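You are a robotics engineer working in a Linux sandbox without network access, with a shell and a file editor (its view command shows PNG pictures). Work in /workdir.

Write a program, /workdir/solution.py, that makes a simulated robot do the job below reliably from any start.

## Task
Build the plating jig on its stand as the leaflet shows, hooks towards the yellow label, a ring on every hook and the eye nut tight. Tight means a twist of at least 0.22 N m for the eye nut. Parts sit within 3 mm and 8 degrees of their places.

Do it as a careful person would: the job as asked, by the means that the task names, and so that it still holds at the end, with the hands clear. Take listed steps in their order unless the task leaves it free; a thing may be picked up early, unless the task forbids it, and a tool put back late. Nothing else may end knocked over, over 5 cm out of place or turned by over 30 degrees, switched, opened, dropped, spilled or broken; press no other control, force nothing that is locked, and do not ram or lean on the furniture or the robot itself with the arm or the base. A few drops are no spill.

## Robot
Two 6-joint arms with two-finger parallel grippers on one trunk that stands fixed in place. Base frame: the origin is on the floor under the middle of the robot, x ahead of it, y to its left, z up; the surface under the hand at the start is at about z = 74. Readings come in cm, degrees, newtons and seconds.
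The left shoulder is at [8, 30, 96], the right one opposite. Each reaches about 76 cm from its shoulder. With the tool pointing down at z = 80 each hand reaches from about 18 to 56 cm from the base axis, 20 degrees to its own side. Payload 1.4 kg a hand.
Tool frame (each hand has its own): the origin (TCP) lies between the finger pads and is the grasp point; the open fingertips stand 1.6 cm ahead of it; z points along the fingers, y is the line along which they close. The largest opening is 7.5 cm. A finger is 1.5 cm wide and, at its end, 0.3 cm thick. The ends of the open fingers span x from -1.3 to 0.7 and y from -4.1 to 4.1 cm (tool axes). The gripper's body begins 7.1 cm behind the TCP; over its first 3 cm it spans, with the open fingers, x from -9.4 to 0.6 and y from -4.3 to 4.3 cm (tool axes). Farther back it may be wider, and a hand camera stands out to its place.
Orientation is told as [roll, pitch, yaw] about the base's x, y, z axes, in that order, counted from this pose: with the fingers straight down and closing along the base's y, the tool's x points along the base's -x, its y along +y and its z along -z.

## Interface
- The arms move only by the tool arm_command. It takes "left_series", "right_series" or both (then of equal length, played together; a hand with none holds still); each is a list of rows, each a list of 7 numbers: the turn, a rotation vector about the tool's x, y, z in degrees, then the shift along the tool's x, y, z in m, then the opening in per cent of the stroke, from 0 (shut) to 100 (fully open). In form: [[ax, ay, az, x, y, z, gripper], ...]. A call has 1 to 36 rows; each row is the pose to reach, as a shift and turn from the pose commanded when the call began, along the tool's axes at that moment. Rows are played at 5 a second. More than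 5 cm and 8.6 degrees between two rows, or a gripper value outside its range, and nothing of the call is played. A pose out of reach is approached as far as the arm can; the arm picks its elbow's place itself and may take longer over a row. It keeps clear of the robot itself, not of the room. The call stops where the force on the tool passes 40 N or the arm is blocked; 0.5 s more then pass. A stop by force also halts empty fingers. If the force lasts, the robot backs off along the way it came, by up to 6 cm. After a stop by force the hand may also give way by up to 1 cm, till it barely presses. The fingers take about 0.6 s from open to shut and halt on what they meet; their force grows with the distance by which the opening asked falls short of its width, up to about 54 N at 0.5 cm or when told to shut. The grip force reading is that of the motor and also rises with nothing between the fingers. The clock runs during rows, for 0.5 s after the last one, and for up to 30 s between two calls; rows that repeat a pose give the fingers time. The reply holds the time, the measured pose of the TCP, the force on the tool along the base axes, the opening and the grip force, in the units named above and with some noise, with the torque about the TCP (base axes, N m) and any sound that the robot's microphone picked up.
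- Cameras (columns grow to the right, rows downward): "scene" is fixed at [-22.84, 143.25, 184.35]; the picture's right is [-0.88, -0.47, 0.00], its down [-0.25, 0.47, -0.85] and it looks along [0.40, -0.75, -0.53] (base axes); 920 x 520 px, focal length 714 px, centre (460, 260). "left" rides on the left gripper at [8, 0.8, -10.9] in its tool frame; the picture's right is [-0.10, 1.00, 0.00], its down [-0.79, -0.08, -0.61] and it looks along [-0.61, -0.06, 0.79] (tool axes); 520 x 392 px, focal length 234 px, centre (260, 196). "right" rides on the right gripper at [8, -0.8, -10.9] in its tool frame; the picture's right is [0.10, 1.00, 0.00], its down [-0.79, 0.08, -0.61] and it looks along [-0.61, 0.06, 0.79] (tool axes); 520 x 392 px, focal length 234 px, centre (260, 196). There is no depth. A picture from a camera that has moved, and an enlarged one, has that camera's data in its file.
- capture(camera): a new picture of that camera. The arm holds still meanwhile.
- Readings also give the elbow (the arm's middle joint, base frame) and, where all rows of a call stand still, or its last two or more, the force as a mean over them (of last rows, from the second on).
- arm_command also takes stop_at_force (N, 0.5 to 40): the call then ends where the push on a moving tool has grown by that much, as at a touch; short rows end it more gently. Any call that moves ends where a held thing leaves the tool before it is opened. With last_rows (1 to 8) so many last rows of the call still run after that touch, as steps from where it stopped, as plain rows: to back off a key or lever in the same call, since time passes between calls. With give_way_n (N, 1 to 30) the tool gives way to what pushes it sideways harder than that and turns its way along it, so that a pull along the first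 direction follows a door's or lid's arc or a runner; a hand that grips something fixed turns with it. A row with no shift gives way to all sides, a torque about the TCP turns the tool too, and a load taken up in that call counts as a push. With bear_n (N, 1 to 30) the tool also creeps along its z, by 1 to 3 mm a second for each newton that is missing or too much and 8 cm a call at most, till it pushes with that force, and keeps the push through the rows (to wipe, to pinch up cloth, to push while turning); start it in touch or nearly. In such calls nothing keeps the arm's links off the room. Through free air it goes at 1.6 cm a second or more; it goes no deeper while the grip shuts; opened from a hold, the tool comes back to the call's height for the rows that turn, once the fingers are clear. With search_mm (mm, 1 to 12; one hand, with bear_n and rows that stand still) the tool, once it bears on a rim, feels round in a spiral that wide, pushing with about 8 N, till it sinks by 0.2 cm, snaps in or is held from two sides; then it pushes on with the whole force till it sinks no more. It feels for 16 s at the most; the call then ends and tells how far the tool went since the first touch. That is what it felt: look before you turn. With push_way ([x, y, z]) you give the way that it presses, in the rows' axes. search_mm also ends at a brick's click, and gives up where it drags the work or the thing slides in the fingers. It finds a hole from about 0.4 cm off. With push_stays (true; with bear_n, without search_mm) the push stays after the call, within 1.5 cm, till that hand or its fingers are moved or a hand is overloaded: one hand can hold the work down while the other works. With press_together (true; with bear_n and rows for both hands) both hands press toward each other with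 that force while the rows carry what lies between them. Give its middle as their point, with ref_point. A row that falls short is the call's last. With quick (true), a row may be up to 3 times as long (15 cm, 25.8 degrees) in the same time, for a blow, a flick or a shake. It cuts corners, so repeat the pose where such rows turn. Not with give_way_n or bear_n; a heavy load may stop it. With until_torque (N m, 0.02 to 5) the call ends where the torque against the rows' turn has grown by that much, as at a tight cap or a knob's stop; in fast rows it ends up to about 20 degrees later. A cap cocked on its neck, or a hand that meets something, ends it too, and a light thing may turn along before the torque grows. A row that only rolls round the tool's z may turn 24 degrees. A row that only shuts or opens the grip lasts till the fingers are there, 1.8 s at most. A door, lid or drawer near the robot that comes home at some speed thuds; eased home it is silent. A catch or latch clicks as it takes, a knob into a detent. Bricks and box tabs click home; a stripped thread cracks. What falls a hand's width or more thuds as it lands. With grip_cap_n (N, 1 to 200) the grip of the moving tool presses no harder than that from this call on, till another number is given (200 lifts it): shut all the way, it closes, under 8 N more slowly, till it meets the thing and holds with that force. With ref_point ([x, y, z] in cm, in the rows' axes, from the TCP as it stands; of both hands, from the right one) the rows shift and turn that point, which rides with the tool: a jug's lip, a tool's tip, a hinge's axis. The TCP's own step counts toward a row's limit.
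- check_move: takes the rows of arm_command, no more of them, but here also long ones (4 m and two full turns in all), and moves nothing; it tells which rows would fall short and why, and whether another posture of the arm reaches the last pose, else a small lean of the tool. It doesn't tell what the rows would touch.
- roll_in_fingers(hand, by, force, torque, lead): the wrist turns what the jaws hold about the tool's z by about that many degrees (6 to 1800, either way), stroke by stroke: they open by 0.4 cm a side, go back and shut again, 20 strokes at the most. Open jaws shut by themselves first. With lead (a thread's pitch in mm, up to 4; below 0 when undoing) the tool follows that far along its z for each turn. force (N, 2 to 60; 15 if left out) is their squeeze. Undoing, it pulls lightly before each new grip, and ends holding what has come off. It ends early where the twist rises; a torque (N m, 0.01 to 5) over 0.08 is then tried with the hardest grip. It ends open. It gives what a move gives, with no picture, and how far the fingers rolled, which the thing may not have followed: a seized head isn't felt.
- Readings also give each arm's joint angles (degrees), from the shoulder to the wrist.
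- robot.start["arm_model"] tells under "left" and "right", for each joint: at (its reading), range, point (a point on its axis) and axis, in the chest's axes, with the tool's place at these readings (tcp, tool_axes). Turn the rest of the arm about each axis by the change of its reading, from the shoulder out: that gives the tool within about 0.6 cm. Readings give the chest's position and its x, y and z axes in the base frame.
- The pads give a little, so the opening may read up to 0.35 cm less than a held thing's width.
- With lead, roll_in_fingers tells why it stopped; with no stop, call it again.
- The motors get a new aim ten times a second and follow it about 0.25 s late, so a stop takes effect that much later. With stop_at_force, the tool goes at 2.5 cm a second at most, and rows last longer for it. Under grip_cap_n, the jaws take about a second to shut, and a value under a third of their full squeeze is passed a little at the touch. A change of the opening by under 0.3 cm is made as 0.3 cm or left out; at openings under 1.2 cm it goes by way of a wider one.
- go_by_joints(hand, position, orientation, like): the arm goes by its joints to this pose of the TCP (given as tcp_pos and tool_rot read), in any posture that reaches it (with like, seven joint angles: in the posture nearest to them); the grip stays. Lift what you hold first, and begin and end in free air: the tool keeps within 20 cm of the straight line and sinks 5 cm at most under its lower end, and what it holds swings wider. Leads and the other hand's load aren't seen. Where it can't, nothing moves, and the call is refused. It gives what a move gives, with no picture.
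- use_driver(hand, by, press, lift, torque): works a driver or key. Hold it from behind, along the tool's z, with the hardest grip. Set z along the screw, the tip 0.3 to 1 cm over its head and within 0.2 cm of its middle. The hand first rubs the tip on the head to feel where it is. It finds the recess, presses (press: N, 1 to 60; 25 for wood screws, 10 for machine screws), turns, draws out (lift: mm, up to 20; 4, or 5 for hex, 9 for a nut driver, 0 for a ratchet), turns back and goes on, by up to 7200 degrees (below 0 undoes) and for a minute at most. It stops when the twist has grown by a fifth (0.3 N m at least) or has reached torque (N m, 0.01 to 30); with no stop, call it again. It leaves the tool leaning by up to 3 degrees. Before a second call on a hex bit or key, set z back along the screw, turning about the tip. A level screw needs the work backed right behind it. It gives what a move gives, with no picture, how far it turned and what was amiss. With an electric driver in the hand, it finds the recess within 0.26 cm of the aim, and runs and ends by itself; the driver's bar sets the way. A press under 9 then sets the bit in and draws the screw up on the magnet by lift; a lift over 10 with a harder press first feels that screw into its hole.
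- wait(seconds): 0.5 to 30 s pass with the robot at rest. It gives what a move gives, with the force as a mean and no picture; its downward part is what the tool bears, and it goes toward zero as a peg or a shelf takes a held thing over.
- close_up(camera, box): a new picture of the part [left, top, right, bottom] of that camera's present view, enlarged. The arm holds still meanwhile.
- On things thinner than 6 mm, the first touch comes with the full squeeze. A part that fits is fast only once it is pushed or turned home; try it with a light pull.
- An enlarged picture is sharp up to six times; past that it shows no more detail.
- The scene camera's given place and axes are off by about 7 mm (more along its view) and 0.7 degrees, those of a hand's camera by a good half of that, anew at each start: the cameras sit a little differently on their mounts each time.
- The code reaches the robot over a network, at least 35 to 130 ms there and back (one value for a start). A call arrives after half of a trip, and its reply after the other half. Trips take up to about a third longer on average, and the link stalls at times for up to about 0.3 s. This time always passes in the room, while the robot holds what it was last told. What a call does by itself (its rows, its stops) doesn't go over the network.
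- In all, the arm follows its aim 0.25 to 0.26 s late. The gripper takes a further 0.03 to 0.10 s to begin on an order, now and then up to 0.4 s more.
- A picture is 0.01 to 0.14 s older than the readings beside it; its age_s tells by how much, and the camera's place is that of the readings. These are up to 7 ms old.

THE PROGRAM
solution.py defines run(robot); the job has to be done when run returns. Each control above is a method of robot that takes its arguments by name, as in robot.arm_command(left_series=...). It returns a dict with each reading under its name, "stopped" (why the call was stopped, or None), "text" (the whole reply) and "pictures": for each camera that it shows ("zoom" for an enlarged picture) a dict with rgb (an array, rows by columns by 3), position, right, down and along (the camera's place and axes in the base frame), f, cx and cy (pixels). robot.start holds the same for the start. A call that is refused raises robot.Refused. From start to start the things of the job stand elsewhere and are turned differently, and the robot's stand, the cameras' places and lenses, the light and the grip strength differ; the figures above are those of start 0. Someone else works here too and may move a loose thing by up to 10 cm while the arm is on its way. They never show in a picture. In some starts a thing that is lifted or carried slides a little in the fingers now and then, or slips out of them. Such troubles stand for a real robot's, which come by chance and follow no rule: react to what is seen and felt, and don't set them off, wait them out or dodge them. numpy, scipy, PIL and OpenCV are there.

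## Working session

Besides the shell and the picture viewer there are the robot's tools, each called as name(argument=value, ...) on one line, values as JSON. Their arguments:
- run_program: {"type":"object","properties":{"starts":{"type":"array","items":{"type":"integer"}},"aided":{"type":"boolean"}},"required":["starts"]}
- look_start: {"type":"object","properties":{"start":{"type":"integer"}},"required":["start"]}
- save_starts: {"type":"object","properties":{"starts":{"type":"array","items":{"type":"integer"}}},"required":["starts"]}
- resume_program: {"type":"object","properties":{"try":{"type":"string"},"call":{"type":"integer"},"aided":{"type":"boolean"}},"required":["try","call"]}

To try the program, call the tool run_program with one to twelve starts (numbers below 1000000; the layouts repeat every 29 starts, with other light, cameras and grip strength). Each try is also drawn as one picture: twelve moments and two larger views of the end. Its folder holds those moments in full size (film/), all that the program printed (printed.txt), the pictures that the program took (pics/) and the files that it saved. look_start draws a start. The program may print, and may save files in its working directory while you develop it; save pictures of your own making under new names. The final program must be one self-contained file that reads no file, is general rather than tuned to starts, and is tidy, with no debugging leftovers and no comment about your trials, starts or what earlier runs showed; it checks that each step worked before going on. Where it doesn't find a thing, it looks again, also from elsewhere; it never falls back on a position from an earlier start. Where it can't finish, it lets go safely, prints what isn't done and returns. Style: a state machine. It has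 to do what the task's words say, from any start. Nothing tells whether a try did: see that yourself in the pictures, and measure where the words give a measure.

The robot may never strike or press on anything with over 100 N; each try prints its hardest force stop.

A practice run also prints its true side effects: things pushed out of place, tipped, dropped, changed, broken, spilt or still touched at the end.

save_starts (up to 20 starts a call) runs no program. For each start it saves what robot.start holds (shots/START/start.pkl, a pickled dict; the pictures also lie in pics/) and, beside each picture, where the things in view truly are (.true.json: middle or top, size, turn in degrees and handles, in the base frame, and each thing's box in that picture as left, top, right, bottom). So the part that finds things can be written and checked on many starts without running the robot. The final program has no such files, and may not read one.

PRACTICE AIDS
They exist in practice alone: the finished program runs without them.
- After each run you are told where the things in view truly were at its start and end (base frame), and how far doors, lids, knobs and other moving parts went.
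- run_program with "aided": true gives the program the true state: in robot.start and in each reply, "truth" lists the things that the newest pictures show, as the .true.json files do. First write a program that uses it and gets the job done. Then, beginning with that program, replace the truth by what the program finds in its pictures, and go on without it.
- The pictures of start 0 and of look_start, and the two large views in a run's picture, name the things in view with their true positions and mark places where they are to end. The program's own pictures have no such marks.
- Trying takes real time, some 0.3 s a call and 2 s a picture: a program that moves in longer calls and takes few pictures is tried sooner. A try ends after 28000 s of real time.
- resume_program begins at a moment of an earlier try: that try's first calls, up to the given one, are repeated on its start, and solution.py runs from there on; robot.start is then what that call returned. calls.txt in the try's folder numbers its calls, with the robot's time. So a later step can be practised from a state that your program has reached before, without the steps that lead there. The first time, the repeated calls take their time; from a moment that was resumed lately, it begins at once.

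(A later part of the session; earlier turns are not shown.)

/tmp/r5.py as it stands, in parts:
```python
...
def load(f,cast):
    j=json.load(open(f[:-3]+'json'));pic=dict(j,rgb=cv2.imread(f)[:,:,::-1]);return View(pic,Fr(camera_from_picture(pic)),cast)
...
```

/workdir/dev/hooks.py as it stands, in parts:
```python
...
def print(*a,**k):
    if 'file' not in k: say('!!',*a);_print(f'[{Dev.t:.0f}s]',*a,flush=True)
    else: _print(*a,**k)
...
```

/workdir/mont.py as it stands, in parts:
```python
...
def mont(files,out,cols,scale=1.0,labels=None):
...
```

```bash
cd /workdir; grep -n -B16 -A6 "bar slipped" runs/022_start132/log.txt | cut -c1-170; grep -n "slipped" runs/0[12]*/log.txt | cut -c1-150
```

```text
744-[792s c431] == reach cpu 100
745-[802s c432]   mv l 13 at [68.01 23.17 78.65] miss [-0.12 -0.04 -0.19] 0.4 F [-7.4, 0.0, 0.8] w 4.78 0.0
746-[802s c433]   p183 l f383 bar ok q0.71 n245 s2 [ 0.    0.1   0.09 -0.36 -0.09  0.04]
747-[802s c433] == grasp cpu 101
748-[804s c434]   mv l 6 at [69.75 22.83 77.  ] miss [-0.    0.02  0.04] 0.1 F [-6.9, 1.7, 1.1] w 4.78 0.1
749-[804s c435]   p184 l f404 bar ok q0.64 n272 s4 [ 0.49 -0.44 -0.72 -0.17  0.4  -0.64]
750-[808s c436]   mv l 11 at [71.42 22.33 76.11] miss [0.16 0.21 0.55] 0.7 F [-9.3, 1.3, 2.7] w 4.78 0.8
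751-[811s c437]   mv l 9 at [71.6  22.31 76.08] miss [0.27 0.17 0.29] 0.5 F [-8.4, 1.6, 2.0] w 4.78 0.0
752-[814s c438]   mv l 9 at [71.23 22.03 75.99] miss [-0.1  -0.11  0.19] 0.2 F [-8.8, 1.6, 1.3] w 4.78 0.1
753-[815s c439]   grip (0, 4) 2.77 57.0
754-[815s c439] == lift cpu 101
755-[818s c440]   mv l 6 at [71.27 22.07 79.15] miss [0.04 0.01 0.21] 0.2 F [-0.9, 0.6, -4.5] w 2.77 57.0
756-[818s c441]   p185 l f407 bar ok q0.73 n278 s1 [-0.27 -0.29 -0.1  -7.41  0.94  0.52]
757-[818s c441] == bring cpu 102
758-[821s c442] STOPPED stopped in row 4 (left hand): the held thing left the tool; the commanded pose is now the measured one
759-[822s c443]   grip (4.1, 3) 4.13 0.0
760:[822s c443] !! bring: the bar slipped out
761-[822s c443] == recover cpu 102
762-[822s c443] == choose cpu 102
763-[822s c443] == search cpu 102
764-[827s c445]   mv r 15 at [ 18.29 -37.91 103.87] miss [-0.13 -0.24 -0.13] 0.6 F [1.9, 1.3, 1.4] w 1.73 0.0
765-[830s c447]   mv l 8 at [56.51 27.34 91.47] miss [-0.14  0.07  0.05] 0.1 F [5.1, -0.5, -0.2] w 4.13 0.0
766-[830s c448]   p186 l f234 stand NO q0.88 n34 s2 [-0.3  -0.14  0.   -0.06  0.13 -0.25]
--
797-[863s c464] == choose cpu 111
798-[863s c464]   plan left bar [49.78 32.39 74.  ] z [ 0.53  0.56 -0.64] cost 0.20 w 2.8 to [59.49  3.64 96.8 ]
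799-[863s c464] == reach cpu 111
800-[868s c465]   mv l 18 at [45.97 28.55 78.16] miss [-0.22 -0.08 -0.21] 0.5 F [0.5, 0.6, 1.2] w 4.77 0.2
801-[868s c466]   p193 l f290 bar ok q0.85 n156 s3 [ 0.06  0.19 -0.27  0.08  0.47  1.16]
802-[868s c466] == grasp cpu 111
803-[870s c467]   mv l 5 at [47.82 29.87 76.56] miss [ 0.22 -0.15 -0.08] 0.4 F [-2.7, -0.4, 1.4] w 4.77 0.1
804-[870s c468]   p194 l f234 bar ok q0.92 n137 s2 [-0.02  0.04 -0.01 -0.27 -0.2  -0.5 ]
805-[872s c469]   mv l 5 at [48.42 30.74 75.86] miss [ 0.06 -0.16  0.14] 0.1 F [-3.0, -1.4, 2.4] w 4.77 0.1
806-[874s c470]   grip (0, 4) 2.76 56.7
807-[874s c470] == lift cpu 111
808-[876s c471]   mv l 6 at [48.43 30.77 78.86] miss [-0.   -0.03  0.05] 0.1 F [0.1, -0.4, -4.6] w 2.76 57.2
809-[876s c472]   p195 l f234 bar ok q0.77 n149 s5 [-0.24 -0.16  0.01 -1.78  1.74  1.38]
810-[876s c472] == bring cpu 111
811-[878s c473] STOPPED stopped in row 6 (left hand): the held thing left the tool; the commanded pose is now the measured one
812-[880s c474]   grip (4.1, 3) 4.08 0.1
813:[880s c474] !! bring: the bar slipped out
814-[880s c474] == recover cpu 112
815-[880s c474] == choose cpu 112
816-[880s c474] == search cpu 112
817-[883s c476]   mv l 9 at [46.17 22.96 90.51] miss [ 0.02 -0.04  0.05] 0.2 F [0.7, -0.8, -2.0] w 4.08 0.1
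818-[883s c477]   p196 l f234 stand NO q0.66 n59 s1 [ 0.   -0.12 -0.23 -0.06  0.21  0.18]
819-[883s c477]   p196 l f234 bar ok q1.00 n51 s1 [ 0.06 -0.01 -0.25 -0.08  0.12  0.3 ]
runs/020_start87/log.txt:164:[255s c135] !! bring: the bar slipped out
runs/020_start88/log.txt:185:[269s c153] !! backing out: the bar slipped out
runs/022_start130/log.txt:106:[97s c63] !! bring: the bar slipped out
runs/022_start130/log.txt:138:[125s c81] !! bring: the bar slipped out
runs/022_start132/log.txt:760:[822s c443] !! bring: the bar slipped out
runs/022_start132/log.txt:813:[880s c474] !! bring: the bar slipped out
```

```bash
cd /workdir; cat mont.py; ls runs/022_start130/pics | head -5; python - <<'EOF'
from mont import mont
mont(['runs/022_start130/o029.jpg','runs/022_start130/o035.jpg','runs/022_start132/o185.jpg','runs/022_start132/o195.jpg','runs/021_start127/o035.jpg','runs/022_start130/o028.jpg'],'v/a.png',3,1.0)
EOF
```

```text
import sys, cv2, numpy as np
def mont(files,out,cols,scale=1.0,labels=None):
    ims=[cv2.imread(f) if isinstance(f,str) else f for f in files]
    h=max(i.shape[0] for i in ims); w=max(i.shape[1] for i in ims)
    rows=(len(ims)+cols-1)//cols
    M=np.zeros((rows*h,cols*w,3),np.uint8)
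    for k,i in enumerate(ims):
        i=i.copy()
        if labels: cv2.putText(i,str(labels[k]),(5,22),0,0.7,(0,255,255),2)
        M[k//cols*h:k//cols*h+i.shape[0],k%cols*w:k%cols*w+i.shape[1]]=i
    if scale!=1: M=cv2.resize(M,None,fx=scale,fy=scale,interpolation=cv2.INTER_AREA if scale<1 else cv2.INTER_CUBIC)
    cv2.imwrite(out,M)
000_left.json
000_left.png
000_right.json
000_right.png
000_scene.json
```

View /workdir/v/a.png

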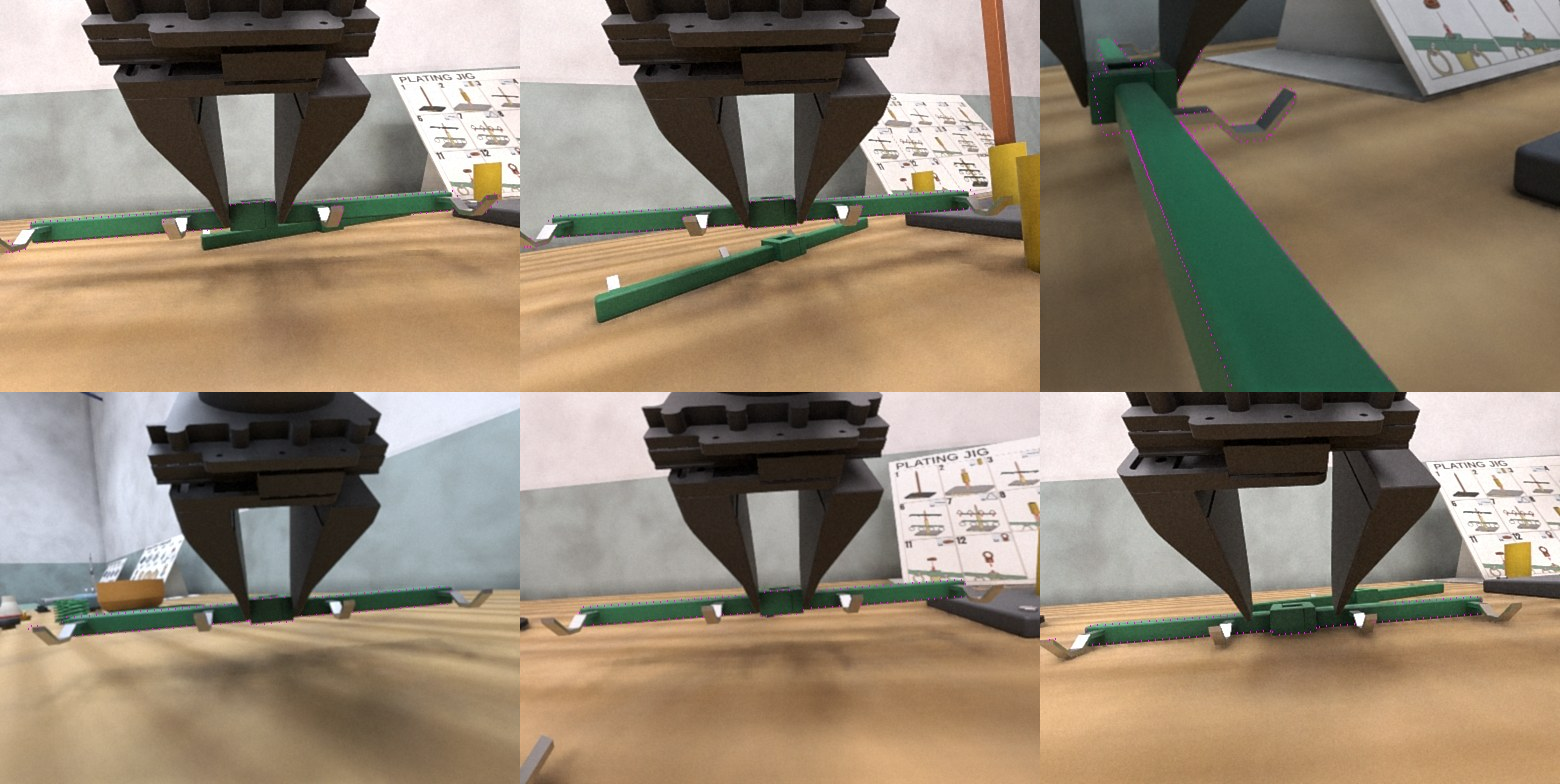

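```bash
cd /workdir; sed -n 455,545p runs/022_start130/log.txt | cut -c1-170
```

```text
[471s c268] == check cpu 62
[471s c269]   p117 l f506 stand ok q1.00 n28 s0 [ 0.09 -0.   -0.02 -0.   -0.02  0.01]
[471s c269]   p117 l f506 tube ok q1.00 n90 s0 [ 0.08 -0.    0.06 -0.12 -0.66 -0.03]
[471s c269] == choose cpu 62
[471s c269]   plan left bar [47.14 41.61 75.44] z [ 0.25 -0.5  -0.83] cost 0.00 w 2.8 to [36.25 45.43 74.  ]
[471s c269] == reach cpu 66
[481s c270]   mv l 20 at [45.87 43.91 80.79] miss [-0.02  0.02  0.04] 0.2 F [-3.4, -2.5, 0.3] w 4.83 0.1
[481s c271]   p118 l f298 bar ok q0.86 n190 s6 [ 0.99  1.12 -1.06  2.98  4.47  3.29]
[481s c271] !! reach: the bar is not as it was seen
[481s c271] == recover cpu 67
[481s c271] == choose cpu 67
[481s c271]   plan left bar [48.02 42.68 74.61] z [ 0.21 -0.44 -0.87] cost 0.00 w 2.8 to [39.43 49.06 74.  ]
[481s c271] == reach cpu 71
[487s c272]   mv l 4 at [47.   44.67 80.02] miss [-0.04 -0.05  0.02] 0.2 F [-4.3, -2.9, 0.4] w 4.83 0.0
[487s c273]   p119 l f299 bar ok q0.85 n193 s1 [ 0.05 -0.   -0.18 -0.08  0.24 -0.05]
[487s c273] == grasp cpu 72
[489s c274]   mv l 5 at [47.47 43.63 78.5 ] miss [-0.2   0.05  0.76] 0.4 F [-0.1, 0.1, 6.6] w 4.83 0.1
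[489s c275]   p120 l f234 bar ok q0.89 n181 s1 [ 0.06 -0.02 -0.13 -0.02 -0.06 -0.08]
[491s c276]   mv l 6 at [47.68 42.35 76.09] miss [-0.35 -0.56 -0.27] 2.0 F [-0.4, 1.0, 4.8] w 4.79 0.0
[494s c277]   mv l 9 at [47.9  42.64 76.11] miss [-0.14 -0.26 -0.26] 0.5 F [0.4, 0.8, 1.8] w 4.83 0.0
[497s c278]   mv l 9 at [48.08 42.75 76.33] miss [ 0.04 -0.15 -0.06] 0.2 F [0.1, 0.4, 2.1] w 4.83 0.1
[498s c279]   grip (0, 4) 2.75 50.9
[498s c279] == lift cpu 72
[501s c280]   mv l 6 at [48.   42.74 79.03] miss [-0.09 -0.03 -0.29] 0.4 F [-0.8, 1.1, -5.0] w 2.75 51.2
[501s c281]   p121 l f234 bar ok q0.83 n154 s1 [ 0.05 -0.19 -0.08 -0.47 -0.01  0.18]
[501s c281] == bring cpu 72
[509s c282]   mv l 35 at [39.38 48.71 78.77] miss [-0.05 -0.13 -0.14] 0.5 F [3.3, 0.9, -4.0] w 2.75 51.3
[509s c282] == set_down cpu 72
[509s c283]   p122 l f234 bar ok q0.85 n199 s0 [-0.    0.1  -0.05  0.36  0.09  0.02]
[511s c284]   mv l 7 at [39.2  48.88 76.24] miss [-0.23  0.06  0.24] 0.8 F [0.8, -1.4, 4.1] w 2.75 50.6
[511s c284] == release cpu 72
[513s c285]   grip (4.1, 3) 4.05 0.0
[515s c286]   mv l 8 at [39.23 46.93 79.71] miss [-0.07  0.02 -0.01] 0.4 F [-0.3, 0.9, -2.4] w 4.08 0.1
[515s c286] == check cpu 72
[515s c287]   p123 l f303 bar ok q0.74 n199 s2 [ 0.25  0.57  0.12  0.33 -0.22  1.63]
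[515s c287] == choose cpu 72
[515s c287]   plan left bar [39.58 49.44 74.  ] z [ 0.73  0.04 -0.68] cost 0.20 w 2.8 to [43.77 18.52 89.3 ]
[515s c287] == reach cpu 73
[520s c288]   mv l 18 at [34.63 49.16 78.67] miss [0.05 0.07 0.06] 0.4 F [1.7, 1.2, -1.9] w 4.76 0.2
[520s c289]   p124 l f234 bar ok q0.77 n133 s1 [ 0.2  -0.19  0.15 -0.03 -0.14 -0.06]
[520s c289] == grasp cpu 73
[522s c290]   mv l 5 at [37.68 50.01 78.02] miss [1.17 0.91 1.15] 3.6 F [-3.2, -0.9, 4.8] w 4.76 0.0
[522s c291]   p125 l f234 bar ok q0.75 n178 s1 [ 0.48  0.32 -0.11  0.18  0.15 -4.91]
[524s c292]   mv l 8 at [39.24 50.12 77.05] miss [1.23 0.49 1.26] 3.9 F [-1.7, -1.5, 5.5] w 4.76 0.0
[527s c293]   mv l 9 at [38.39 49.91 76.31] miss [0.39 0.29 0.52] 1.2 F [-2.8, -1.0, 5.1] w 4.76 0.1
[529s c294]   mv l 9 at [37.74 49.46 75.81] miss [-0.25 -0.16  0.01] 0.7 F [-6.8, -1.4, 8.8] w 4.76 0.1
[536s c295]   grip (0, 4) 3.81 52.0
[536s c295] !! grasp: the bar is not between the fingers
[536s c295] == recover cpu 73
[537s c296]   grip (4.8, 3) 4.79 0.0
[540s c297]   mv l 9 at [34.32 49.18 78.14] miss [-0.2  -0.02 -0.4 ] 0.7 F [2.7, 0.8, -1.4] w 4.79 0.1
[540s c297] == choose cpu 73
[540s c297]   plan left bar [40.09 49.56 74.01] z [ 0.69 -0.02 -0.72] cost 0.20 w 2.8 to [43.76 18.54 89.3 ]
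[540s c297] == reach cpu 73
[541s c298]   mv l 4 at [35.08 49.49 78.45] miss [-0.17 -0.19 -0.26] 0.3 F [-2.4, -1.5, 1.9] w 4.79 0.0
[541s c299]   p126 l f234 bar ok q0.83 n131 s3 [ 0.47 -0.5   0.03 -0.08 -0.05 -0.29]
[541s c299] == grasp cpu 73
[543s c300]   mv l 5 at [37.28 49.28 76.88] miss [-0.11  0.04 -0.06] 0.6 F [-2.8, -0.7, 2.4] w 4.79 0.5
[543s c301]   p127 l f234 bar ok q0.83 n144 s1 [ 0.15 -0.08  0.01  0.09 -0.03 -0.19]
[545s c302]   mv l 5 at [38.35 49.29 75.85] miss [-0.15  0.11 -0.01] 0.4 F [-2.6, -0.4, 2.3] w 4.79 0.3
[551s c303]   grip (0, 4) 3.84 51.1
[551s c303] !! grasp: the bar is not between the fingers
[551s c303] == recover cpu 74
[553s c304]   grip (4.8, 3) 4.83 0.0
[555s c305]   mv l 8 at [35.08 49.48 78.39] miss [-0.   -0.07 -0.04] 0.2 F [3.3, 1.6, -1.8] w 4.83 0.0
[555s c305] == choose cpu 74
[555s c305]   plan left bar [40.53 49.13 74.01] z [ 0.69 -0.02 -0.72] cost 0.20 w 2.8 to [43.79 18.58 89.3 ]
[555s c305] == reach cpu 74
[556s c306]   mv l 2 at [35.57 49.06 78.58] miss [-0.14 -0.22 -0.15] 0.4 F [-0.1, 0.5, -2.7] w 4.83 0.1
[556s c307]   p128 l f234 bar ok q0.82 n132 s3 [ 0.34 -0.38  0.06  0.05 -0.09  1.01]
[556s c307] == grasp cpu 74
[558s c308]   mv l 5 at [38.68 49.64 78.12] miss [1.   0.78 1.15] 3.1 F [-3.3, -1.5, 6.5] w 4.83 0.0
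[558s c309]   p129 l f234 bar ok q0.76 n190 s1 [-0.04 -0.08 -0.1   0.01 -0.04  0.23]
[560s c310]   mv l 6 at [39.62 49.63 76.38] miss [0.96 0.82 0.54] 3.0 F [-1.3, 1.4, 1.4] w 4.83 0.0
[563s c311]   mv l 9 at [38.66 48.98 75.86] miss [0.01 0.14 0.02] 0.8 F [-3.7, 0.5, 2.7] w 4.83 0.6
[565s c312]   grip (0, 4) 4.25 50.8
[565s c312] !! grasp: the bar is not between the fingers
[565s c312] == recover cpu 74
[566s c313]   grip (4.8, 3) 4.76 0.0
[568s c314]   mv l 8 at [35.27 48.97 78.18] miss [-0.22 -0.13 -0.29] 0.5 F [2.7, 1.2, -3.4] w 4.76 0.1
[568s c314] == choose cpu 74
[568s c314]   plan left bar [40.71 48.82 74.01] z [ 0.77 -0.01 -0.64] cost 0.20 w 2.8 to [43.8  18.59 89.3 ]
[568s c314] == reach cpu 75
[570s c315]   mv l 5 at [35.38 48.79 78.21] miss [-0.14 -0.07 -0.12] 0.4 F [0.7, -1.0, 2.1] w 4.76 0.0
[570s c316]   p130 l f234 bar ok q0.80 n119 s4 [ 1.54 -0.18  0.05  0.04  0.08 -0.1 ]
[570s c316] !! reach: the bar is not as it was seen
[570s c316] == recover cpu 75
[570s c316] == choose cpu 75
[570s c316]   plan left bar [41.99 48.66 74.01] z [ 0.73 -0.01 -0.68] cost 0.20 w 2.8 to [43.8  18.59 89.3 ]
[570s c316] == reach cpu 75
[572s c317]   mv l 3 at [37.06 48.59 78.45] miss [ 0.01 -0.12 -0.11] 0.2 F [-2.7, -0.9, 1.0] w 4.76 0.1
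```

```bash
cd /workdir; python - <<'EOF'
from mont import mont
ks=[37,38,44,118,120,121,122,123,124,126,128,131]
mont([f'runs/022_start130/o{k:03d}.jpg' for k in ks],'v/a.png',4,0.85,ks)
EOF
```

```text
(no output)
```

View /workdir/v/a.png

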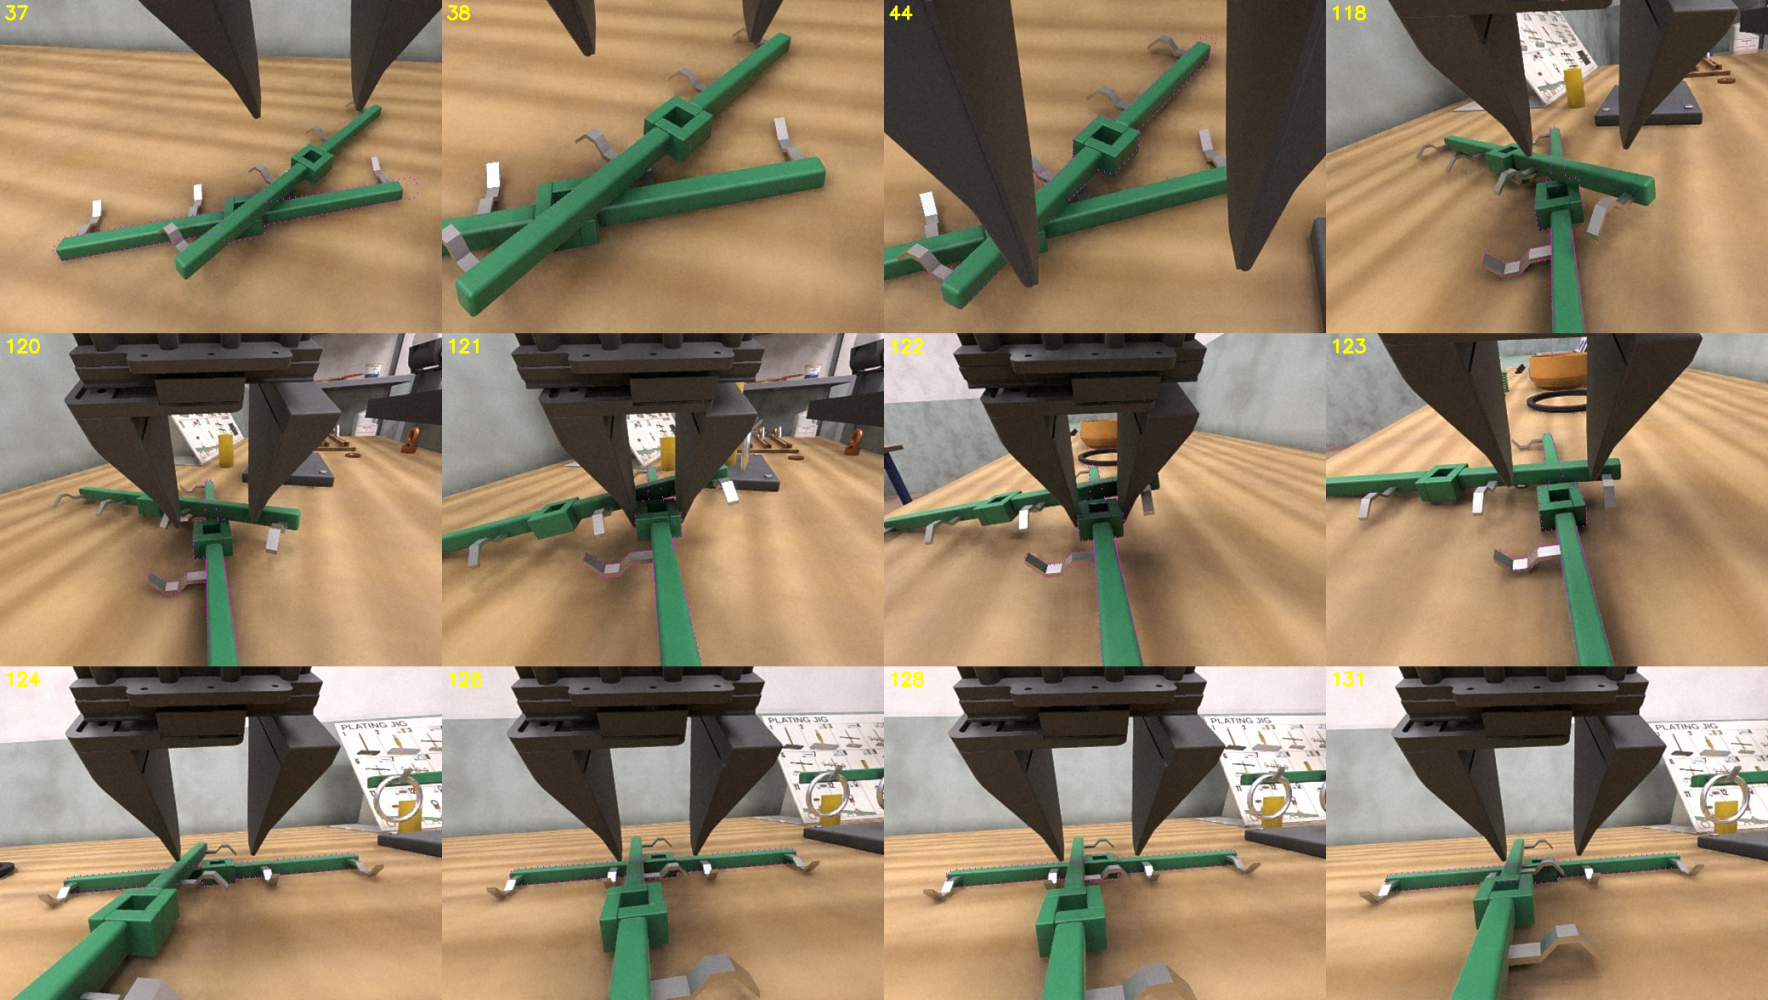

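```bash
cd /workdir; n=$(grep -n "seat: a pose" runs/022_start136/log.txt | cut -d: -f1); sed -n "$((n-45)),$((n+25))p" runs/022_start136/log.txt | cut -c1-170
```

```text
[919s c520]   p227 r f732 rack ok q0.92 n780 s0 [ 0.01  0.06 -0.12  0.01  0.12 -0.08]
[919s c520]   p227 r f732 small ring ok q0.94 n101 s1 [ 0.03 -0.05 -0.02 -0.05 -0.05 -0.1 ]
[921s c521]   mv r 6 at [ 45.54 -23.91  78.74] miss [-0.02 -0.    0.02] 0.2 F [-1.4, -1.0, 2.9] w 2.34 0.1
[923s c522]   grip (0, 4) 0.43 54.1
[923s c522] == lift cpu 107
[925s c523]   mv r 7 at [ 45.61 -23.87  81.7 ] miss [ 0.07  0.04 -0.  ] 0.2 F [-0.2, -0.6, -2.7] w 0.36 54.1
[925s c524]   p228 r f954 small ring ok q0.88 n113 s11 [  0.34  -0.36   0.45  -4.96 -17.1    3.16]
[925s c524] == bring cpu 107
[925s c524] == offer cpu 107
[932s c525]   mv l 22 at [ 18.61  37.97 104.08] miss [-0.03 -0.02  0.02] 0.3 F [0.2, 0.9, 2.0] w 1.75 0.0
[938s c526]   mv r 26 at [45.68 -6.07 95.77] miss [ 0.09 -0.09  0.23] 0.1 F [-0.1, 0.1, -2.6] w 0.36 53.8
[938s c527]   p229 r f844 small ring ok q0.87 n91 s10 [ 0.01 -0.   -0.09 -3.89 -0.61  0.21]
[938s c527]   plan left small ring [45.52 -3.96 95.21] z [ 0.44 -0.9  -0.04] cost 0.36 w 0.4 to [57.43 25.76 96.06]
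[938s c527] == reach cpu 108
[943s c528]   mv l 23 at [42.88  1.88 95.06] miss [ 0.08 -0.02 -0.04] 0.2 F [0.6, -0.5, 2.1] w 2.44 0.0
[943s c529]   p230 l f1018 small ring ok q0.94 n106 s5 [ 0.13  0.36  0.12 -1.16 -1.86 -1.98]
[943s c529] == grasp cpu 109
[945s c530]   mv l 5 at [44.29 -0.09 95.11] miss [-0.01  0.01  0.01] 0.1 F [-3.1, 1.1, 1.6] w 2.44 0.0
[945s c531]   p231 l f914 small ring ok q0.93 n94 s1 [-0.11  0.2  -0.02 -0.33 -0.08  0.07]
[948s c532]   mv l 5 at [44.82 -1.36 95.18] miss [-0.09  0.07  0.08] 0.2 F [-2.3, 3.1, 1.7] w 2.44 0.0
[949s c533]   grip (0, 4) 0.36 53.9
[949s c533] == part_hands cpu 109
[951s c534]   grip (1.7000000000000002, 3) 1.65 0.0
[954s c535]   mv r 11 at [ 43.07 -13.47  97.56] miss [-0.02  0.01 -0.08] 0.3 F [3.5, 1.0, -1.0] w 1.65 0.0
[958s c536]   mv r 17 at [ 18.82 -37.29 104.09] miss [-0.02  0.06  0.03] 0.3 F [0.0, 0.1, -2.8] w 1.65 0.0
[958s c537]   p232 l f856 small ring ok q0.95 n38 s0 [ 0.05  0.   -0.07  1.65  1.33  1.14]
[958s c537] == bring cpu 109
[967s c538]   mv l 31 at [53.97 28.12 99.41] miss [ 0.06 -0.07  0.12] 0.2 F [-4.1, -3.9, -1.5] w 0.36 54.4
[967s c538] == hang cpu 111
[972s c539]   mv r 22 at [ 39.65  13.49 107.79] miss [-0.05  0.01 -0.08] 0.1 F [-3.0, -5.6, -2.7] w 1.65 0.1
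[972s c540]   p233 r f460 stand ok q0.82 n28 s6 [-0.54 -0.21  0.11  0.12  0.42  0.39]
[972s c540]   p233 r f460 bar ok q0.88 n227 s2 [ 0.08 -0.01  0.19  0.25 -0.28  0.26]
[972s c541]   p234 r f1168 bar ok q0.89 n141 s0 [ 0.04  0.02 -0.01 -0.04  0.01 -0.29]
[972s c541]   p234 r f1168 small ring ok q0.82 n90 s4 [ 0.02  0.19  0.26 -0.92 -1.    1.86]
[972s c542]   p235 l f881 stand ok q0.79 n24 s0 [ 0.12  0.13  0.08  0.02 -0.13  0.07]
[972s c542]   p235 l f881 bar ok q0.67 n273 s2 [-0.04  0.15  0.   -0.07  0.45  0.22]
[972s c543]   p236 l f460 bar ok q0.76 n107 s0 [-0.02  0.11  0.07 -0.38  0.45  0.14]
[972s c543]   p236 l f460 small ring ok q0.73 n15 s1 [ 0.03 -0.03  0.02 -0.32 -0.33  0.32]
[978s c544]   mv l 13 at [55.27 28.35 99.33] miss [-0.02  0.05  0.03] 0.6 F [-6.0, -4.2, -2.4] w 0.36 54.1
[981s c545]   mv l 14 at [57.34 28.12 98.49] miss [ 0.05 -0.01 -0.13] 0.2 F [-6.0, -2.4, -1.4] w 0.36 53.9
[981s c546]   p237 r f1159 bar ok q0.89 n177 s1 [ 0.2   0.02 -0.04  0.37 -0.49 -0.36]
[981s c546]   p237 r f1159 small ring ok q0.82 n83 s1 [ 0.19  0.05  0.07 -0.56 -0.43  1.15]
[981s c547]   p238 l f570 bar ok q0.57 n96 s1 [-0.05  0.28 -0.1  -0.06  0.06  0.04]
[981s c547]   p238 l f570 small ring ok q0.75 n59 s2 [ 0.12 -0.01  0.13 -0.02  3.57  5.71]
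[981s c547] == seat cpu 113
[981s c547] !! seat: a pose is out of reach
[981s c547] == recover cpu 113
[981s c547] !! backing out: a pose is out of reach
[981s c547] !! backing out: a pose is out of reach
[981s c547] !! backing out: a pose is out of reach
[983s c548]   grip (0,) 0.36 53.8
[983s c548] == bring cpu 113
[983s c548] == offer cpu 113
[989s c549]   mv r 22 at [ 18.74 -37.42 104.07] miss [-0.11 -0.04  0.01] 0.2 F [1.9, 0.9, 1.8] w 1.65 0.1
[989s c549] !! offer: there is no free way
[989s c549] == recover cpu 129
[1005s c550]   grip (0,) 0.36 54.0
[1005s c550] == bring cpu 129
[1005s c550] == offer cpu 129
[1005s c550] !! offer: there is no free way
[1005s c550] == recover cpu 140
[1017s c551]   grip (0,) 0.36 54.0
[1017s c551] == bring cpu 140
[1017s c551] == offer cpu 140
[1017s c551] !! offer: there is no free way
[1017s c551] == recover cpu 153
[1031s c552]   grip (0,) 0.36 54.2
[1031s c552] == bring cpu 153
[1031s c552] == offer cpu 153
[1031s c552] == put_aside cpu 153
[1031s c552] == bring cpu 156
```

```bash
cd /workdir; n=$(grep -n "seat: a pose" runs/022_start138/log.txt | cut -d: -f1); sed -n "$((n-45)),$((n+15))p" runs/022_start138/log.txt | cut -c1-170
```

```text
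[902s c474]   p199 l f659 small ring ok q0.76 n63 s1 [-0.02 -0.01  0.03  0.37 -0.14  0.29]
[904s c475]   mv l 5 at [ 35.69 -14.66  78.95] miss [ 0.04 -0.04  0.03] 0.1 F [-1.3, 5.0, 0.7] w 2.35 0.1
[905s c476]   grip (0, 4) 0.35 60.4
[905s c476] == lift cpu 122
[907s c477]   mv l 6 at [ 35.75 -14.81  82.08] miss [ 0.03 -0.06  0.08] 0.4 F [0.2, 1.4, -2.3] w 0.35 60.3
[907s c478]   p200 l f838 small ring ok q0.76 n83 s0 [ 0.12  0.02  0.01 -0.11 -2.65  1.93]
[907s c478] == bring cpu 122
[914s c479]   mv l 22 at [ 44.32  33.35 100.23] miss [ 0.24 -0.09  0.38] 0.6 F [1.1, -0.7, -1.1] w 0.33 60.0
[914s c479] == hang cpu 123
[914s c480]   p201 l f304 stand ok q0.72 n32 s8 [-0.19  0.3  -0.12  0.12  0.45  1.55]
[914s c480]   p201 l f304 bar ok q0.91 n90 s1 [ 0.05 -0.03  0.05 -0.27 -0.47 -0.31]
[914s c481]   p202 l f611 bar ok q0.94 n175 s1 [ 0.02 -0.01 -0.01  0.27 -1.09  0.19]
[914s c481]   p202 l f611 small ring ok q0.92 n62 s5 [ 0.04 -0.15 -0.06 -2.54  0.32 -2.94]
[917s c482]   mv l 7 at [45.23 33.36 99.7 ] miss [-0.11  0.1  -0.24] 0.4 F [-4.5, 2.1, -1.5] w 0.33 59.8
[919s c483]   mv l 9 at [45.36 33.29 99.8 ] miss [ 0.01  0.07 -0.15] 0.2 F [-4.1, 0.6, -2.1] w 0.33 59.9
[922s c484]   mv l 10 at [47.5  33.26 99.44] miss [ 0.14 -0.07  0.18] 0.3 F [-3.6, 0.7, -1.0] w 0.33 60.6
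[922s c485]   p203 l f615 bar ok q0.83 n133 s1 [-0.06  0.09  0.05  0.03 -0.77 -0.76]
[922s c485]   p203 l f615 small ring ok q0.86 n57 s3 [-0.02 -0.19  0.03 -1.91  0.7  -2.86]
[922s c485] == seat cpu 124
[925s c486]   mv l 8 at [47.66 33.53 97.97] miss [ 0.13 -0.09  0.01] 0.3 F [1.0, -0.4, 1.6] w 0.33 60.4
[925s c486] == release cpu 124
[926s c487]   grip (1.7000000000000002, 3) 1.74 0.1
[929s c488]   mv l 8 at [ 46.64  31.93 101.47] miss [0.05 0.01 0.01] 0.2 F [0.4, 0.2, -2.0] w 1.74 0.0
[929s c488] == check_ring cpu 124
[929s c489]   p204 l f789 bar ok q0.82 n146 s2 [ 0.02  0.06 -0.05 -0.74  0.19  1.1 ]
[929s c489]   p204 l f789 small ring ok q0.95 n58 s2 [ 0.04  0.05  0.06 -0.4   1.72 10.33]
[933s c490]   mv l 16 at [ 36.41  38.73 109.81] miss [ 0.05 -0.03  0.07] 0.1 F [-0.7, -0.1, -2.5] w 1.74 0.0
[933s c491]   p205 l f1168 bar ok q0.90 n188 s1 [ 0.06  0.   -0.22 -0.05  0.43  0.03]
[933s c491]   p205 l f1168 small ring ok q0.88 n124 s1 [-0.06  0.05  0.14  0.92  0.41  0.15]
[933s c491]   plan left small ring [47.63 35.04 96.12] z [ 0.5  -0.73 -0.46] cost 0.68 w 0.4 to [47.56 35.01 96.06]
[933s c491] == reach cpu 125
[940s c492]   mv l 28 at [44.97 40.06 97.92] miss [ 0.04  0.04 -0.25] 0.3 F [-0.2, -0.3, 2.3] w 2.44 0.0
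[940s c493]   p206 l f728 bar ok q0.81 n151 s4 [-0.08 -0.04  0.02 -0.18 -0.41  0.45]
[940s c493]   p206 l f728 small ring ok q0.92 n77 s0 [ 0.    0.02 -0.02 -0.01 -0.02 -0.1 ]
[940s c493] == grasp cpu 125
[942s c494]   mv l 6 at [45.99 38.34 96.92] miss [-0.05  0.07 -0.06] 0.4 F [2.6, 4.5, -0.4] w 2.44 0.0
[942s c495]   p207 l f660 bar ok q0.80 n147 s1 [-0.02 -0.08  0.06 -0.05 -0.41  0.02]
[942s c495]   p207 l f660 small ring ok q0.88 n75 s0 [-0.01  0.02  0.    0.03 -0.01 -0.01]
[945s c496]   mv l 8 at [46.75 37.13 96.19] miss [-0.06 -0.02 -0.13] 0.4 F [1.7, 3.1, -0.5] w 2.44 0.1
[947s c497]   grip (0, 4) 0.33 60.2
[947s c497] == straighten cpu 125
[956s c499]   mv l 38 at [47.11 37.2  96.79] miss [ 0.03 -0.03 -0.11] 0.3 F [-3.6, -3.2, 0.1] w 0.33 59.4
[956s c500]   p208 l f614 bar ok q0.77 n141 s3 [-0.13 -0.12  0.03 -0.25 -0.12 -4.21]
[956s c500]   p208 l f614 small ring ok q0.73 n75 s20 [ 0.77  0.14 -0.08  1.66 -3.1  20.35]
[956s c500] == seat cpu 126
[956s c500] !! seat: a pose is out of reach
[956s c500] == recover cpu 126
[956s c500] !! backing out: a pose is out of reach
[956s c500] !! backing out: a pose is out of reach
[956s c500] !! backing out: a pose is out of reach
[958s c501]   grip (0,) 0.33 60.4
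[958s c501] == bring cpu 126
[958s c501] !! bring: there is no free way
[958s c501] == recover cpu 131
[964s c502]   grip (0,) 0.33 60.0
[964s c502] == bring cpu 131
[964s c502] !! bring: there is no free way
[964s c502] == recover cpu 137
[971s c503]   grip (0,) 0.33 60.1
[971s c503] == bring cpu 137
[971s c503] !! bring: there is no free way
```

```bash
cd /workdir; cat dev/off.py | head -40; cat > /tmp/m1.py <<'EOF'
import pickle,sys,numpy as np
np.set_printoptions(precision=1,suppress=True,linewidth=200)
def moves(run):
    f=open(f'/workdir/runs/{run}/moves.pkl','rb');out=[]
    while True:
        try: out.append(pickle.load(f))
        except EOFError: return out
if __name__=='__main__':
    for m in moves(sys.argv[1]):
        if int(sys.argv[2])<=m['call']<=int(sys.argv[3]):
            print(m['call'],m['side'],m['state'],len(m['goals']),'before',m['before'],'goal',m['goals'][-1],'now',m['joints'],'aim',m['aim'])
            if len(sys.argv)>4: print(m['goals'][::3])
EOF
python /tmp/m1.py 022_start138 494 499 v; python /tmp/m1.py 022_start136 538 545; python /tmp/m1.py 022_start141 255 275
```

```text
import sys,glob,pickle,json,os,time
src=''.join(open(f).read() for f in sorted(glob.glob('/workdir/src/*.py')))
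open('/tmp/off_src.py','w').write(src);exec(compile(src,'/tmp/off_src.py','exec'))
sys.path.insert(0,'/workdir');from mont import mont
np.set_printoptions(precision=2,suppress=True,linewidth=200)
def records(run,name='fits.pkl'):
    f=open(f'/workdir/runs/{run}/{name}','rb');out=[]
    while 1:
        try: out.append(pickle.load(f))
        except EOFError: return out
class Fr:
    def __init__(s,T): s.T=T
    def world(s): return s.T
def view_of(run,r):
    f=sorted(glob.glob(f'/workdir/runs/{run}/pics/*.png'),key=lambda f:int(os.path.basename(f).split('_')[0]))[r['n']+2];j=json.load(open(f[:-3]+'json'))
    return View(dict(rgb=cv2.imread(f)[:,:,::-1],f=j['f'],cx=j['cx'],cy=j['cy']),Fr(r['camera']),r['cast'])
def others_of(r):
    o=[(SHAPES[k],T) for k,T in r['things']]
    for w,fr in r['hands']: o+=[(hand_shape(round(w,1)),fr[-1])]+[(s,fr[k]) for k,s in LINK_SHAPES.items()]
    return o
def draw(v,shape,T,others,col=(255,0,255),im=None,gap=6):
    im=np.ascontiguousarray(v.rgb[:,:,::-1].astype(np.uint8)) if im is None else im
    for p in v.project(outline(v,shape,T,others,gap)[0]): cv2.rectangle(im,(int(p[0]-.5),int(p[1]-.5)),(int(p[0]+.5),int(p[1]+.5)),col,-1)
    return im
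def crop(v,im,shape,T,size=260):
    p=v.project(carry(T,shape.corners));c=(p.max(0)+p.min(0))/2;h=min(np.ptp(p,axis=0).max()/2+15,200)
    M=np.array([[-size/2/h,0,size/2+c[0]*size/2/h],[0,-size/2/h,size/2+c[1]*size/2/h]]);return cv2.warpAffine(im,M,(size,size),flags=cv2.INTER_LINEAR)
494 left grasp 6 before [-39.3  29.1  98.1  61.6  30.2  86.9] goal [-36.1  27.8 102.5  52.6  29.6  93.4] now [-36.2  28.1 102.1  53.5  29.8  93. ] aim [-35.4  26.  103.5  51.8  28.2  94.3]
[[-39.   29.   98.6  60.8  30.1  87.5]
 [-36.7  28.  101.7  54.4  29.7  92.1]]
496 left grasp 8 before [-36.2  28.1 102.1  53.3  29.8  93.1] goal [-34.   27.4 104.7  46.7  29.4  97.9] now [-34.   27.3 105.3  46.1  29.5  98.4] aim [-33.2  25.5 105.8  45.7  28.1  98.8]
[[-36.1  28.  102.2  52.9  29.8  93.4]
 [-35.   27.7 103.5  49.8  29.6  95.7]
 [-34.   27.4 104.6  46.9  29.4  97.7]]
499 left straighten 38 before [-33.9  27.3 105.2  46.3  29.3  98.4] goal [-33.8  38.3  87.2  71.1  29.7  76.3] now [-33.7  38.6  87.   71.3  29.9  76.1] aim [-33.1  39.6  86.   72.1  30.7  75.5]
[[-33.9  27.4 105.   46.5  29.3  98.2]
 [-33.9  28.2 103.7  48.4  29.3  96.5]
 [-33.9  29.1 102.3  50.5  29.2  94.6]
 [-34.   30.  100.9  52.6  29.1  92.7]
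 [-34.   30.9  99.4  54.7  29.1  90.9]
 [-33.9  31.8  97.9  56.8  29.2  89. ]
 [-33.9  32.7  96.4  58.8  29.2  87.1]
 [-33.9  33.6  94.9  60.9  29.2  85.3]
 [-33.9  34.6  93.4  63.   29.3  83.4]
 [-33.9  35.5  91.8  65.1  29.4  81.6]
 [-33.8  36.5  90.2  67.2  29.5  79.7]
 [-33.8  37.5  88.6  69.3  29.6  77.9]
 [-33.8  38.2  87.3  71.   29.7  76.4]]
538 left bring 31 before [ 22.2  31.6 126.2 -67.4  45.2  57.4] goal [-14.4  32.5  73.7  61.4  23.7 -94.9] now [-14.3  32.4  73.7  61.2  23.6 -94.8] aim [-15.   33.7  72.4  62.2  22.2 -95.9]
539 right hang 22 before [-29.5 -45.2 119.7  72.2  90.7   0.6] goal [53.6 32.8 49.1 50.4 98.5 10.2] now [53.7 32.6 49.6 50.  98.6 10.3] aim [54.3 34.2 47.9 49.  99.4 11.2]
544 left hang 13 before [-14.4  32.5  73.4  61.6  23.6 -95.2] goal [-13.9  38.8  62.8  69.6  24.5 -97.7] now [-14.   38.1  63.9  68.4  24.7 -97.4] aim [-13.4  40.1  61.4  70.5  25.5 -98.7]
545 left hang 14 before [-14.   38.1  63.9  68.4  24.7 -97.4] goal [-13.2  43.8  55.9  69.9  24.6 -96. ] now [-13.2  44.1  55.7  70.   24.5 -96.1] aim [-12.6  45.4  54.4  69.2  23.1 -95.1]
256 left reach 10 before [ 25.6  19.  117.5  -8.2 110.4  11.9] goal [ 50.2  18.4 138.8   4.3 128.5  55.7] now [ 48.3  18.2 137.4   3.  126.9  52. ] aim [ 48.5  18.2 137.5   3.  127.   52.2]
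258 left reach 3 before [ 48.3  18.3 137.4   3.4 127.3  52.6] goal [ 50.1  18.5 138.9   4.1 128.5  55.8] now [ 48.3  18.3 137.5   3.4 127.3  52.6] aim [ 48.4  18.3 137.5   3.3 127.3  52.7]
260 left reach 3 before [ 48.3  18.3 137.5   3.4 127.3  52.6] goal [ 50.1  18.5 138.9   4.1 128.5  55.8] now [ 48.3  18.3 137.5   3.4 127.3  52.6] aim [ 48.5  18.3 137.5   3.4 127.4  52.8]
262 left reach 2 before [ 48.3  18.3 137.5   3.4 127.3  52.6] goal [ 50.1  18.5 138.9   4.1 128.5  55.8] now [ 48.3  18.3 137.5   3.4 127.3  52.6] aim [ 48.5  18.3 137.5   3.4 127.4  52.8]
264 left reach 2 before [ 48.3  18.3 137.5   3.4 127.3  52.6] goal [ 50.1  18.5 138.9   4.1 128.5  55.8] now [ 48.3  18.3 137.5   3.4 127.3  52.6] aim [ 48.5  18.3 137.5   3.3 127.3  52.7]
266 left reach 2 before [ 48.3  18.3 137.5   3.4 127.3  52.6] goal [ 50.1  18.5 138.9   4.1 128.5  55.8] now [ 48.3  18.3 137.5   3.4 127.3  52.6] aim [ 48.5  18.3 137.5   3.3 127.3  52.7]
268 left reach 2 before [ 48.3  18.3 137.5   3.4 127.3  52.6] goal [ 50.1  18.5 138.9   4.1 128.5  55.8] now [ 48.3  18.3 137.5   3.4 127.3  52.6] aim [ 48.5  18.3 137.5   3.3 127.3  52.7]
270 left reach 2 before [ 48.3  18.3 137.5   3.4 127.3  52.6] goal [ 50.1  18.5 138.9   4.1 128.5  55.8] now [ 48.3  18.3 137.5   3.4 127.3  52.6] aim [ 48.5  18.3 137.5   3.4 127.4  52.8]
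272 left reach 2 before [ 48.3  18.3 137.5   3.4 127.3  52.6] goal [ 50.1  18.5 138.9   4.1 128.5  55.8] now [ 48.3  18.3 137.5   3.4 127.3  52.6] aim [ 48.4  18.3 137.6   3.3 127.3  52.8]
273 right inspect 7 before [31.   6.8 92.6 21.4 68.  -9.8] goal [ 31.4   4.2 109.1  31.4  83.8  -4.9] now [ 31.3   4.1 109.   31.9  83.5  -5.1] aim [ 32.    2.9 110.1  32.7  84.7  -3.9]
275 right inspect 15 before [ 31.3   4.1 109.1  31.9  83.7  -5. ] goal [-30. -45. 120.  72.  90.   0.] now [-29.7 -44.9 119.8  72.1  90.1   0.2] aim [-30.6 -45.3 121.   73.2  90.9   1.1]
```

```bash
cd /workdir; n=$(grep -n "did not get there" runs/022_start141/log.txt | head -1| cut -d: -f1); sed -n "$((n-25)),$((n+12))p" runs/022_start141/log.txt | cut -c1-250; grep -n -i "reach" runs/022_start141/calls.txt | head -5 | cut -c1-400
```

```text
[405s c243]   p118 r f1168 stand ok q0.91 n67 s9 [ 0.64  0.51  0.02 -0.23 -0.88 -0.13]
[405s c243]   p118 r f1168 tube ok q1.00 n71 s1 [-0.11 -0.13 -0.16 -0.09 -0.7  -0.07]
[407s c244]   mv l 5 at [ 54.75  12.56 105.88] miss [ 0.14 -0.04  0.09] 0.1 F [-0.3, -0.8, 2.3] w 2.7 52.9
[407s c245]   p119 l f572 stand ok q0.87 n69 s1 [ 0.02 -0.08 -0.07  0.08 -0.01  0.07]
[407s c245]   p119 l f572 tube ok q0.98 n90 s0 [-0.    0.   -0.    0.05 -0.06 -0.04]
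[407s c246]   p120 r f1159 stand ok q0.94 n63 s2 [ 0.21  0.22 -0.21 -0.12 -0.21 -0.2 ]
[407s c246]   p120 r f1159 tube ok q0.99 n86 s1 [-0.11 -0.16 -0.08  0.02 -0.02 -0.06]
[410s c247]   mv l 11 at [ 54.64  12.52 104.36] miss [ 0.09 -0.01  0.14] 0.3 F [4.3, -0.9, 1.7] w 2.7 52.8
[410s c247] == slide cpu 59
[413s c248]   mv l 10 at [ 54.55  12.49 102.02] miss [ 0.02 -0.05  0.2 ] 0.4 F [4.6, -2.5, 1.8] w 2.7 52.4
[415s c249]   mv l 4 at [ 54.53  12.5  100.84] miss [ 0.   -0.08 -0.09] 0.4 F [1.0, -0.9, 2.6] w 2.7 53.1
[417s c250]   mv l 7 at [54.5  12.54 96.73] miss [ 0.01 -0.02  0.04] 0.3 F [-0.9, 0.3, 1.4] w 2.7 53.0
[419s c251]   mv l 6 at [54.49 12.52 92.43] miss [ 0.03 -0.06 -0.  ] 0.2 F [1.0, 0.2, 1.8] w 2.7 52.9
[421s c252]   mv l 7 at [54.54 12.48 88.31] miss [ 0.12 -0.1   0.14] 0.3 F [0.6, -0.8, 2.7] w 2.7 52.9
[421s c252] == release cpu 59
[423s c253]   grip (4.1, 3) 4.1 0.1
[425s c254]   mv l 8 at [51.23 12.67 90.45] miss [ 0.05  0.09 -0.04] 0.4 F [3.7, -0.9, -1.3] w 4.1 0.0
[425s c254] == check cpu 59
[425s c255]   p121 l f506 stand ok q0.95 n41 s1 [ 0.14 -0.13 -0.07  0.08 -0.03  0.04]
[425s c255]   p121 l f506 tube ok q0.97 n103 s3 [ 0.09  0.03  0.16  0.06 -0.29 -0.14]
[425s c255] == choose cpu 59
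[425s c255]   plan left bar [36.09 11.68 74.01] z [ 0.67  0.18 -0.72] cost 0.20 w 2.8 to [55.15 12.5  89.15]
[425s c255] == reach cpu 59
[428s c256]   >> left hand out of reach, approached as far as the arm can: row 9 (row 9: the arm would meet the robot's body; short by 0.8 cm and 1.0 degrees)
[428s c256]   mv l 10 at [32.74  9.98 79.35] miss [ 1.28 -0.41  0.58] 1.6 F [1.4, -0.9, -0.2] w 4.79 0.1
[428s c256] !! reach: the arm did not get there: out of its reach
[428s c256] == recover cpu 59
[428s c256] == choose cpu 59
[428s c256]   plan left bar [36.09 11.68 74.01] z [ 0.67  0.18 -0.72] cost 0.20 w 2.8 to [55.15 12.5  89.15]
[428s c256] == reach cpu 59
[429s c258]   >> left hand out of reach, approached as far as the arm can: row 1 (row 1: the arm would meet the robot's body; short by 1.2 cm and 2.0 degrees)
[429s c258]   mv l 3 at [32.7  10.14 79.32] miss [ 1.28 -0.28  0.6 ] 1.0 F [0.5, -1.9, 0.1] w 4.79 0.0
[429s c258] !! reach: the arm did not get there: out of its reach
[429s c258] == recover cpu 59
[429s c258] == choose cpu 59
[429s c258]   plan left bar [36.09 11.68 74.01] z [ 0.67  0.18 -0.72] cost 0.20 w 2.8 to [55.15 12.5  89.15]
[429s c258] == reach cpu 60
[431s c260]   >> left hand out of reach, approached as far as the arm can: row 1 (row 1: the arm would meet the robot's body; short by 1.1 cm and 1.0 degrees)
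```

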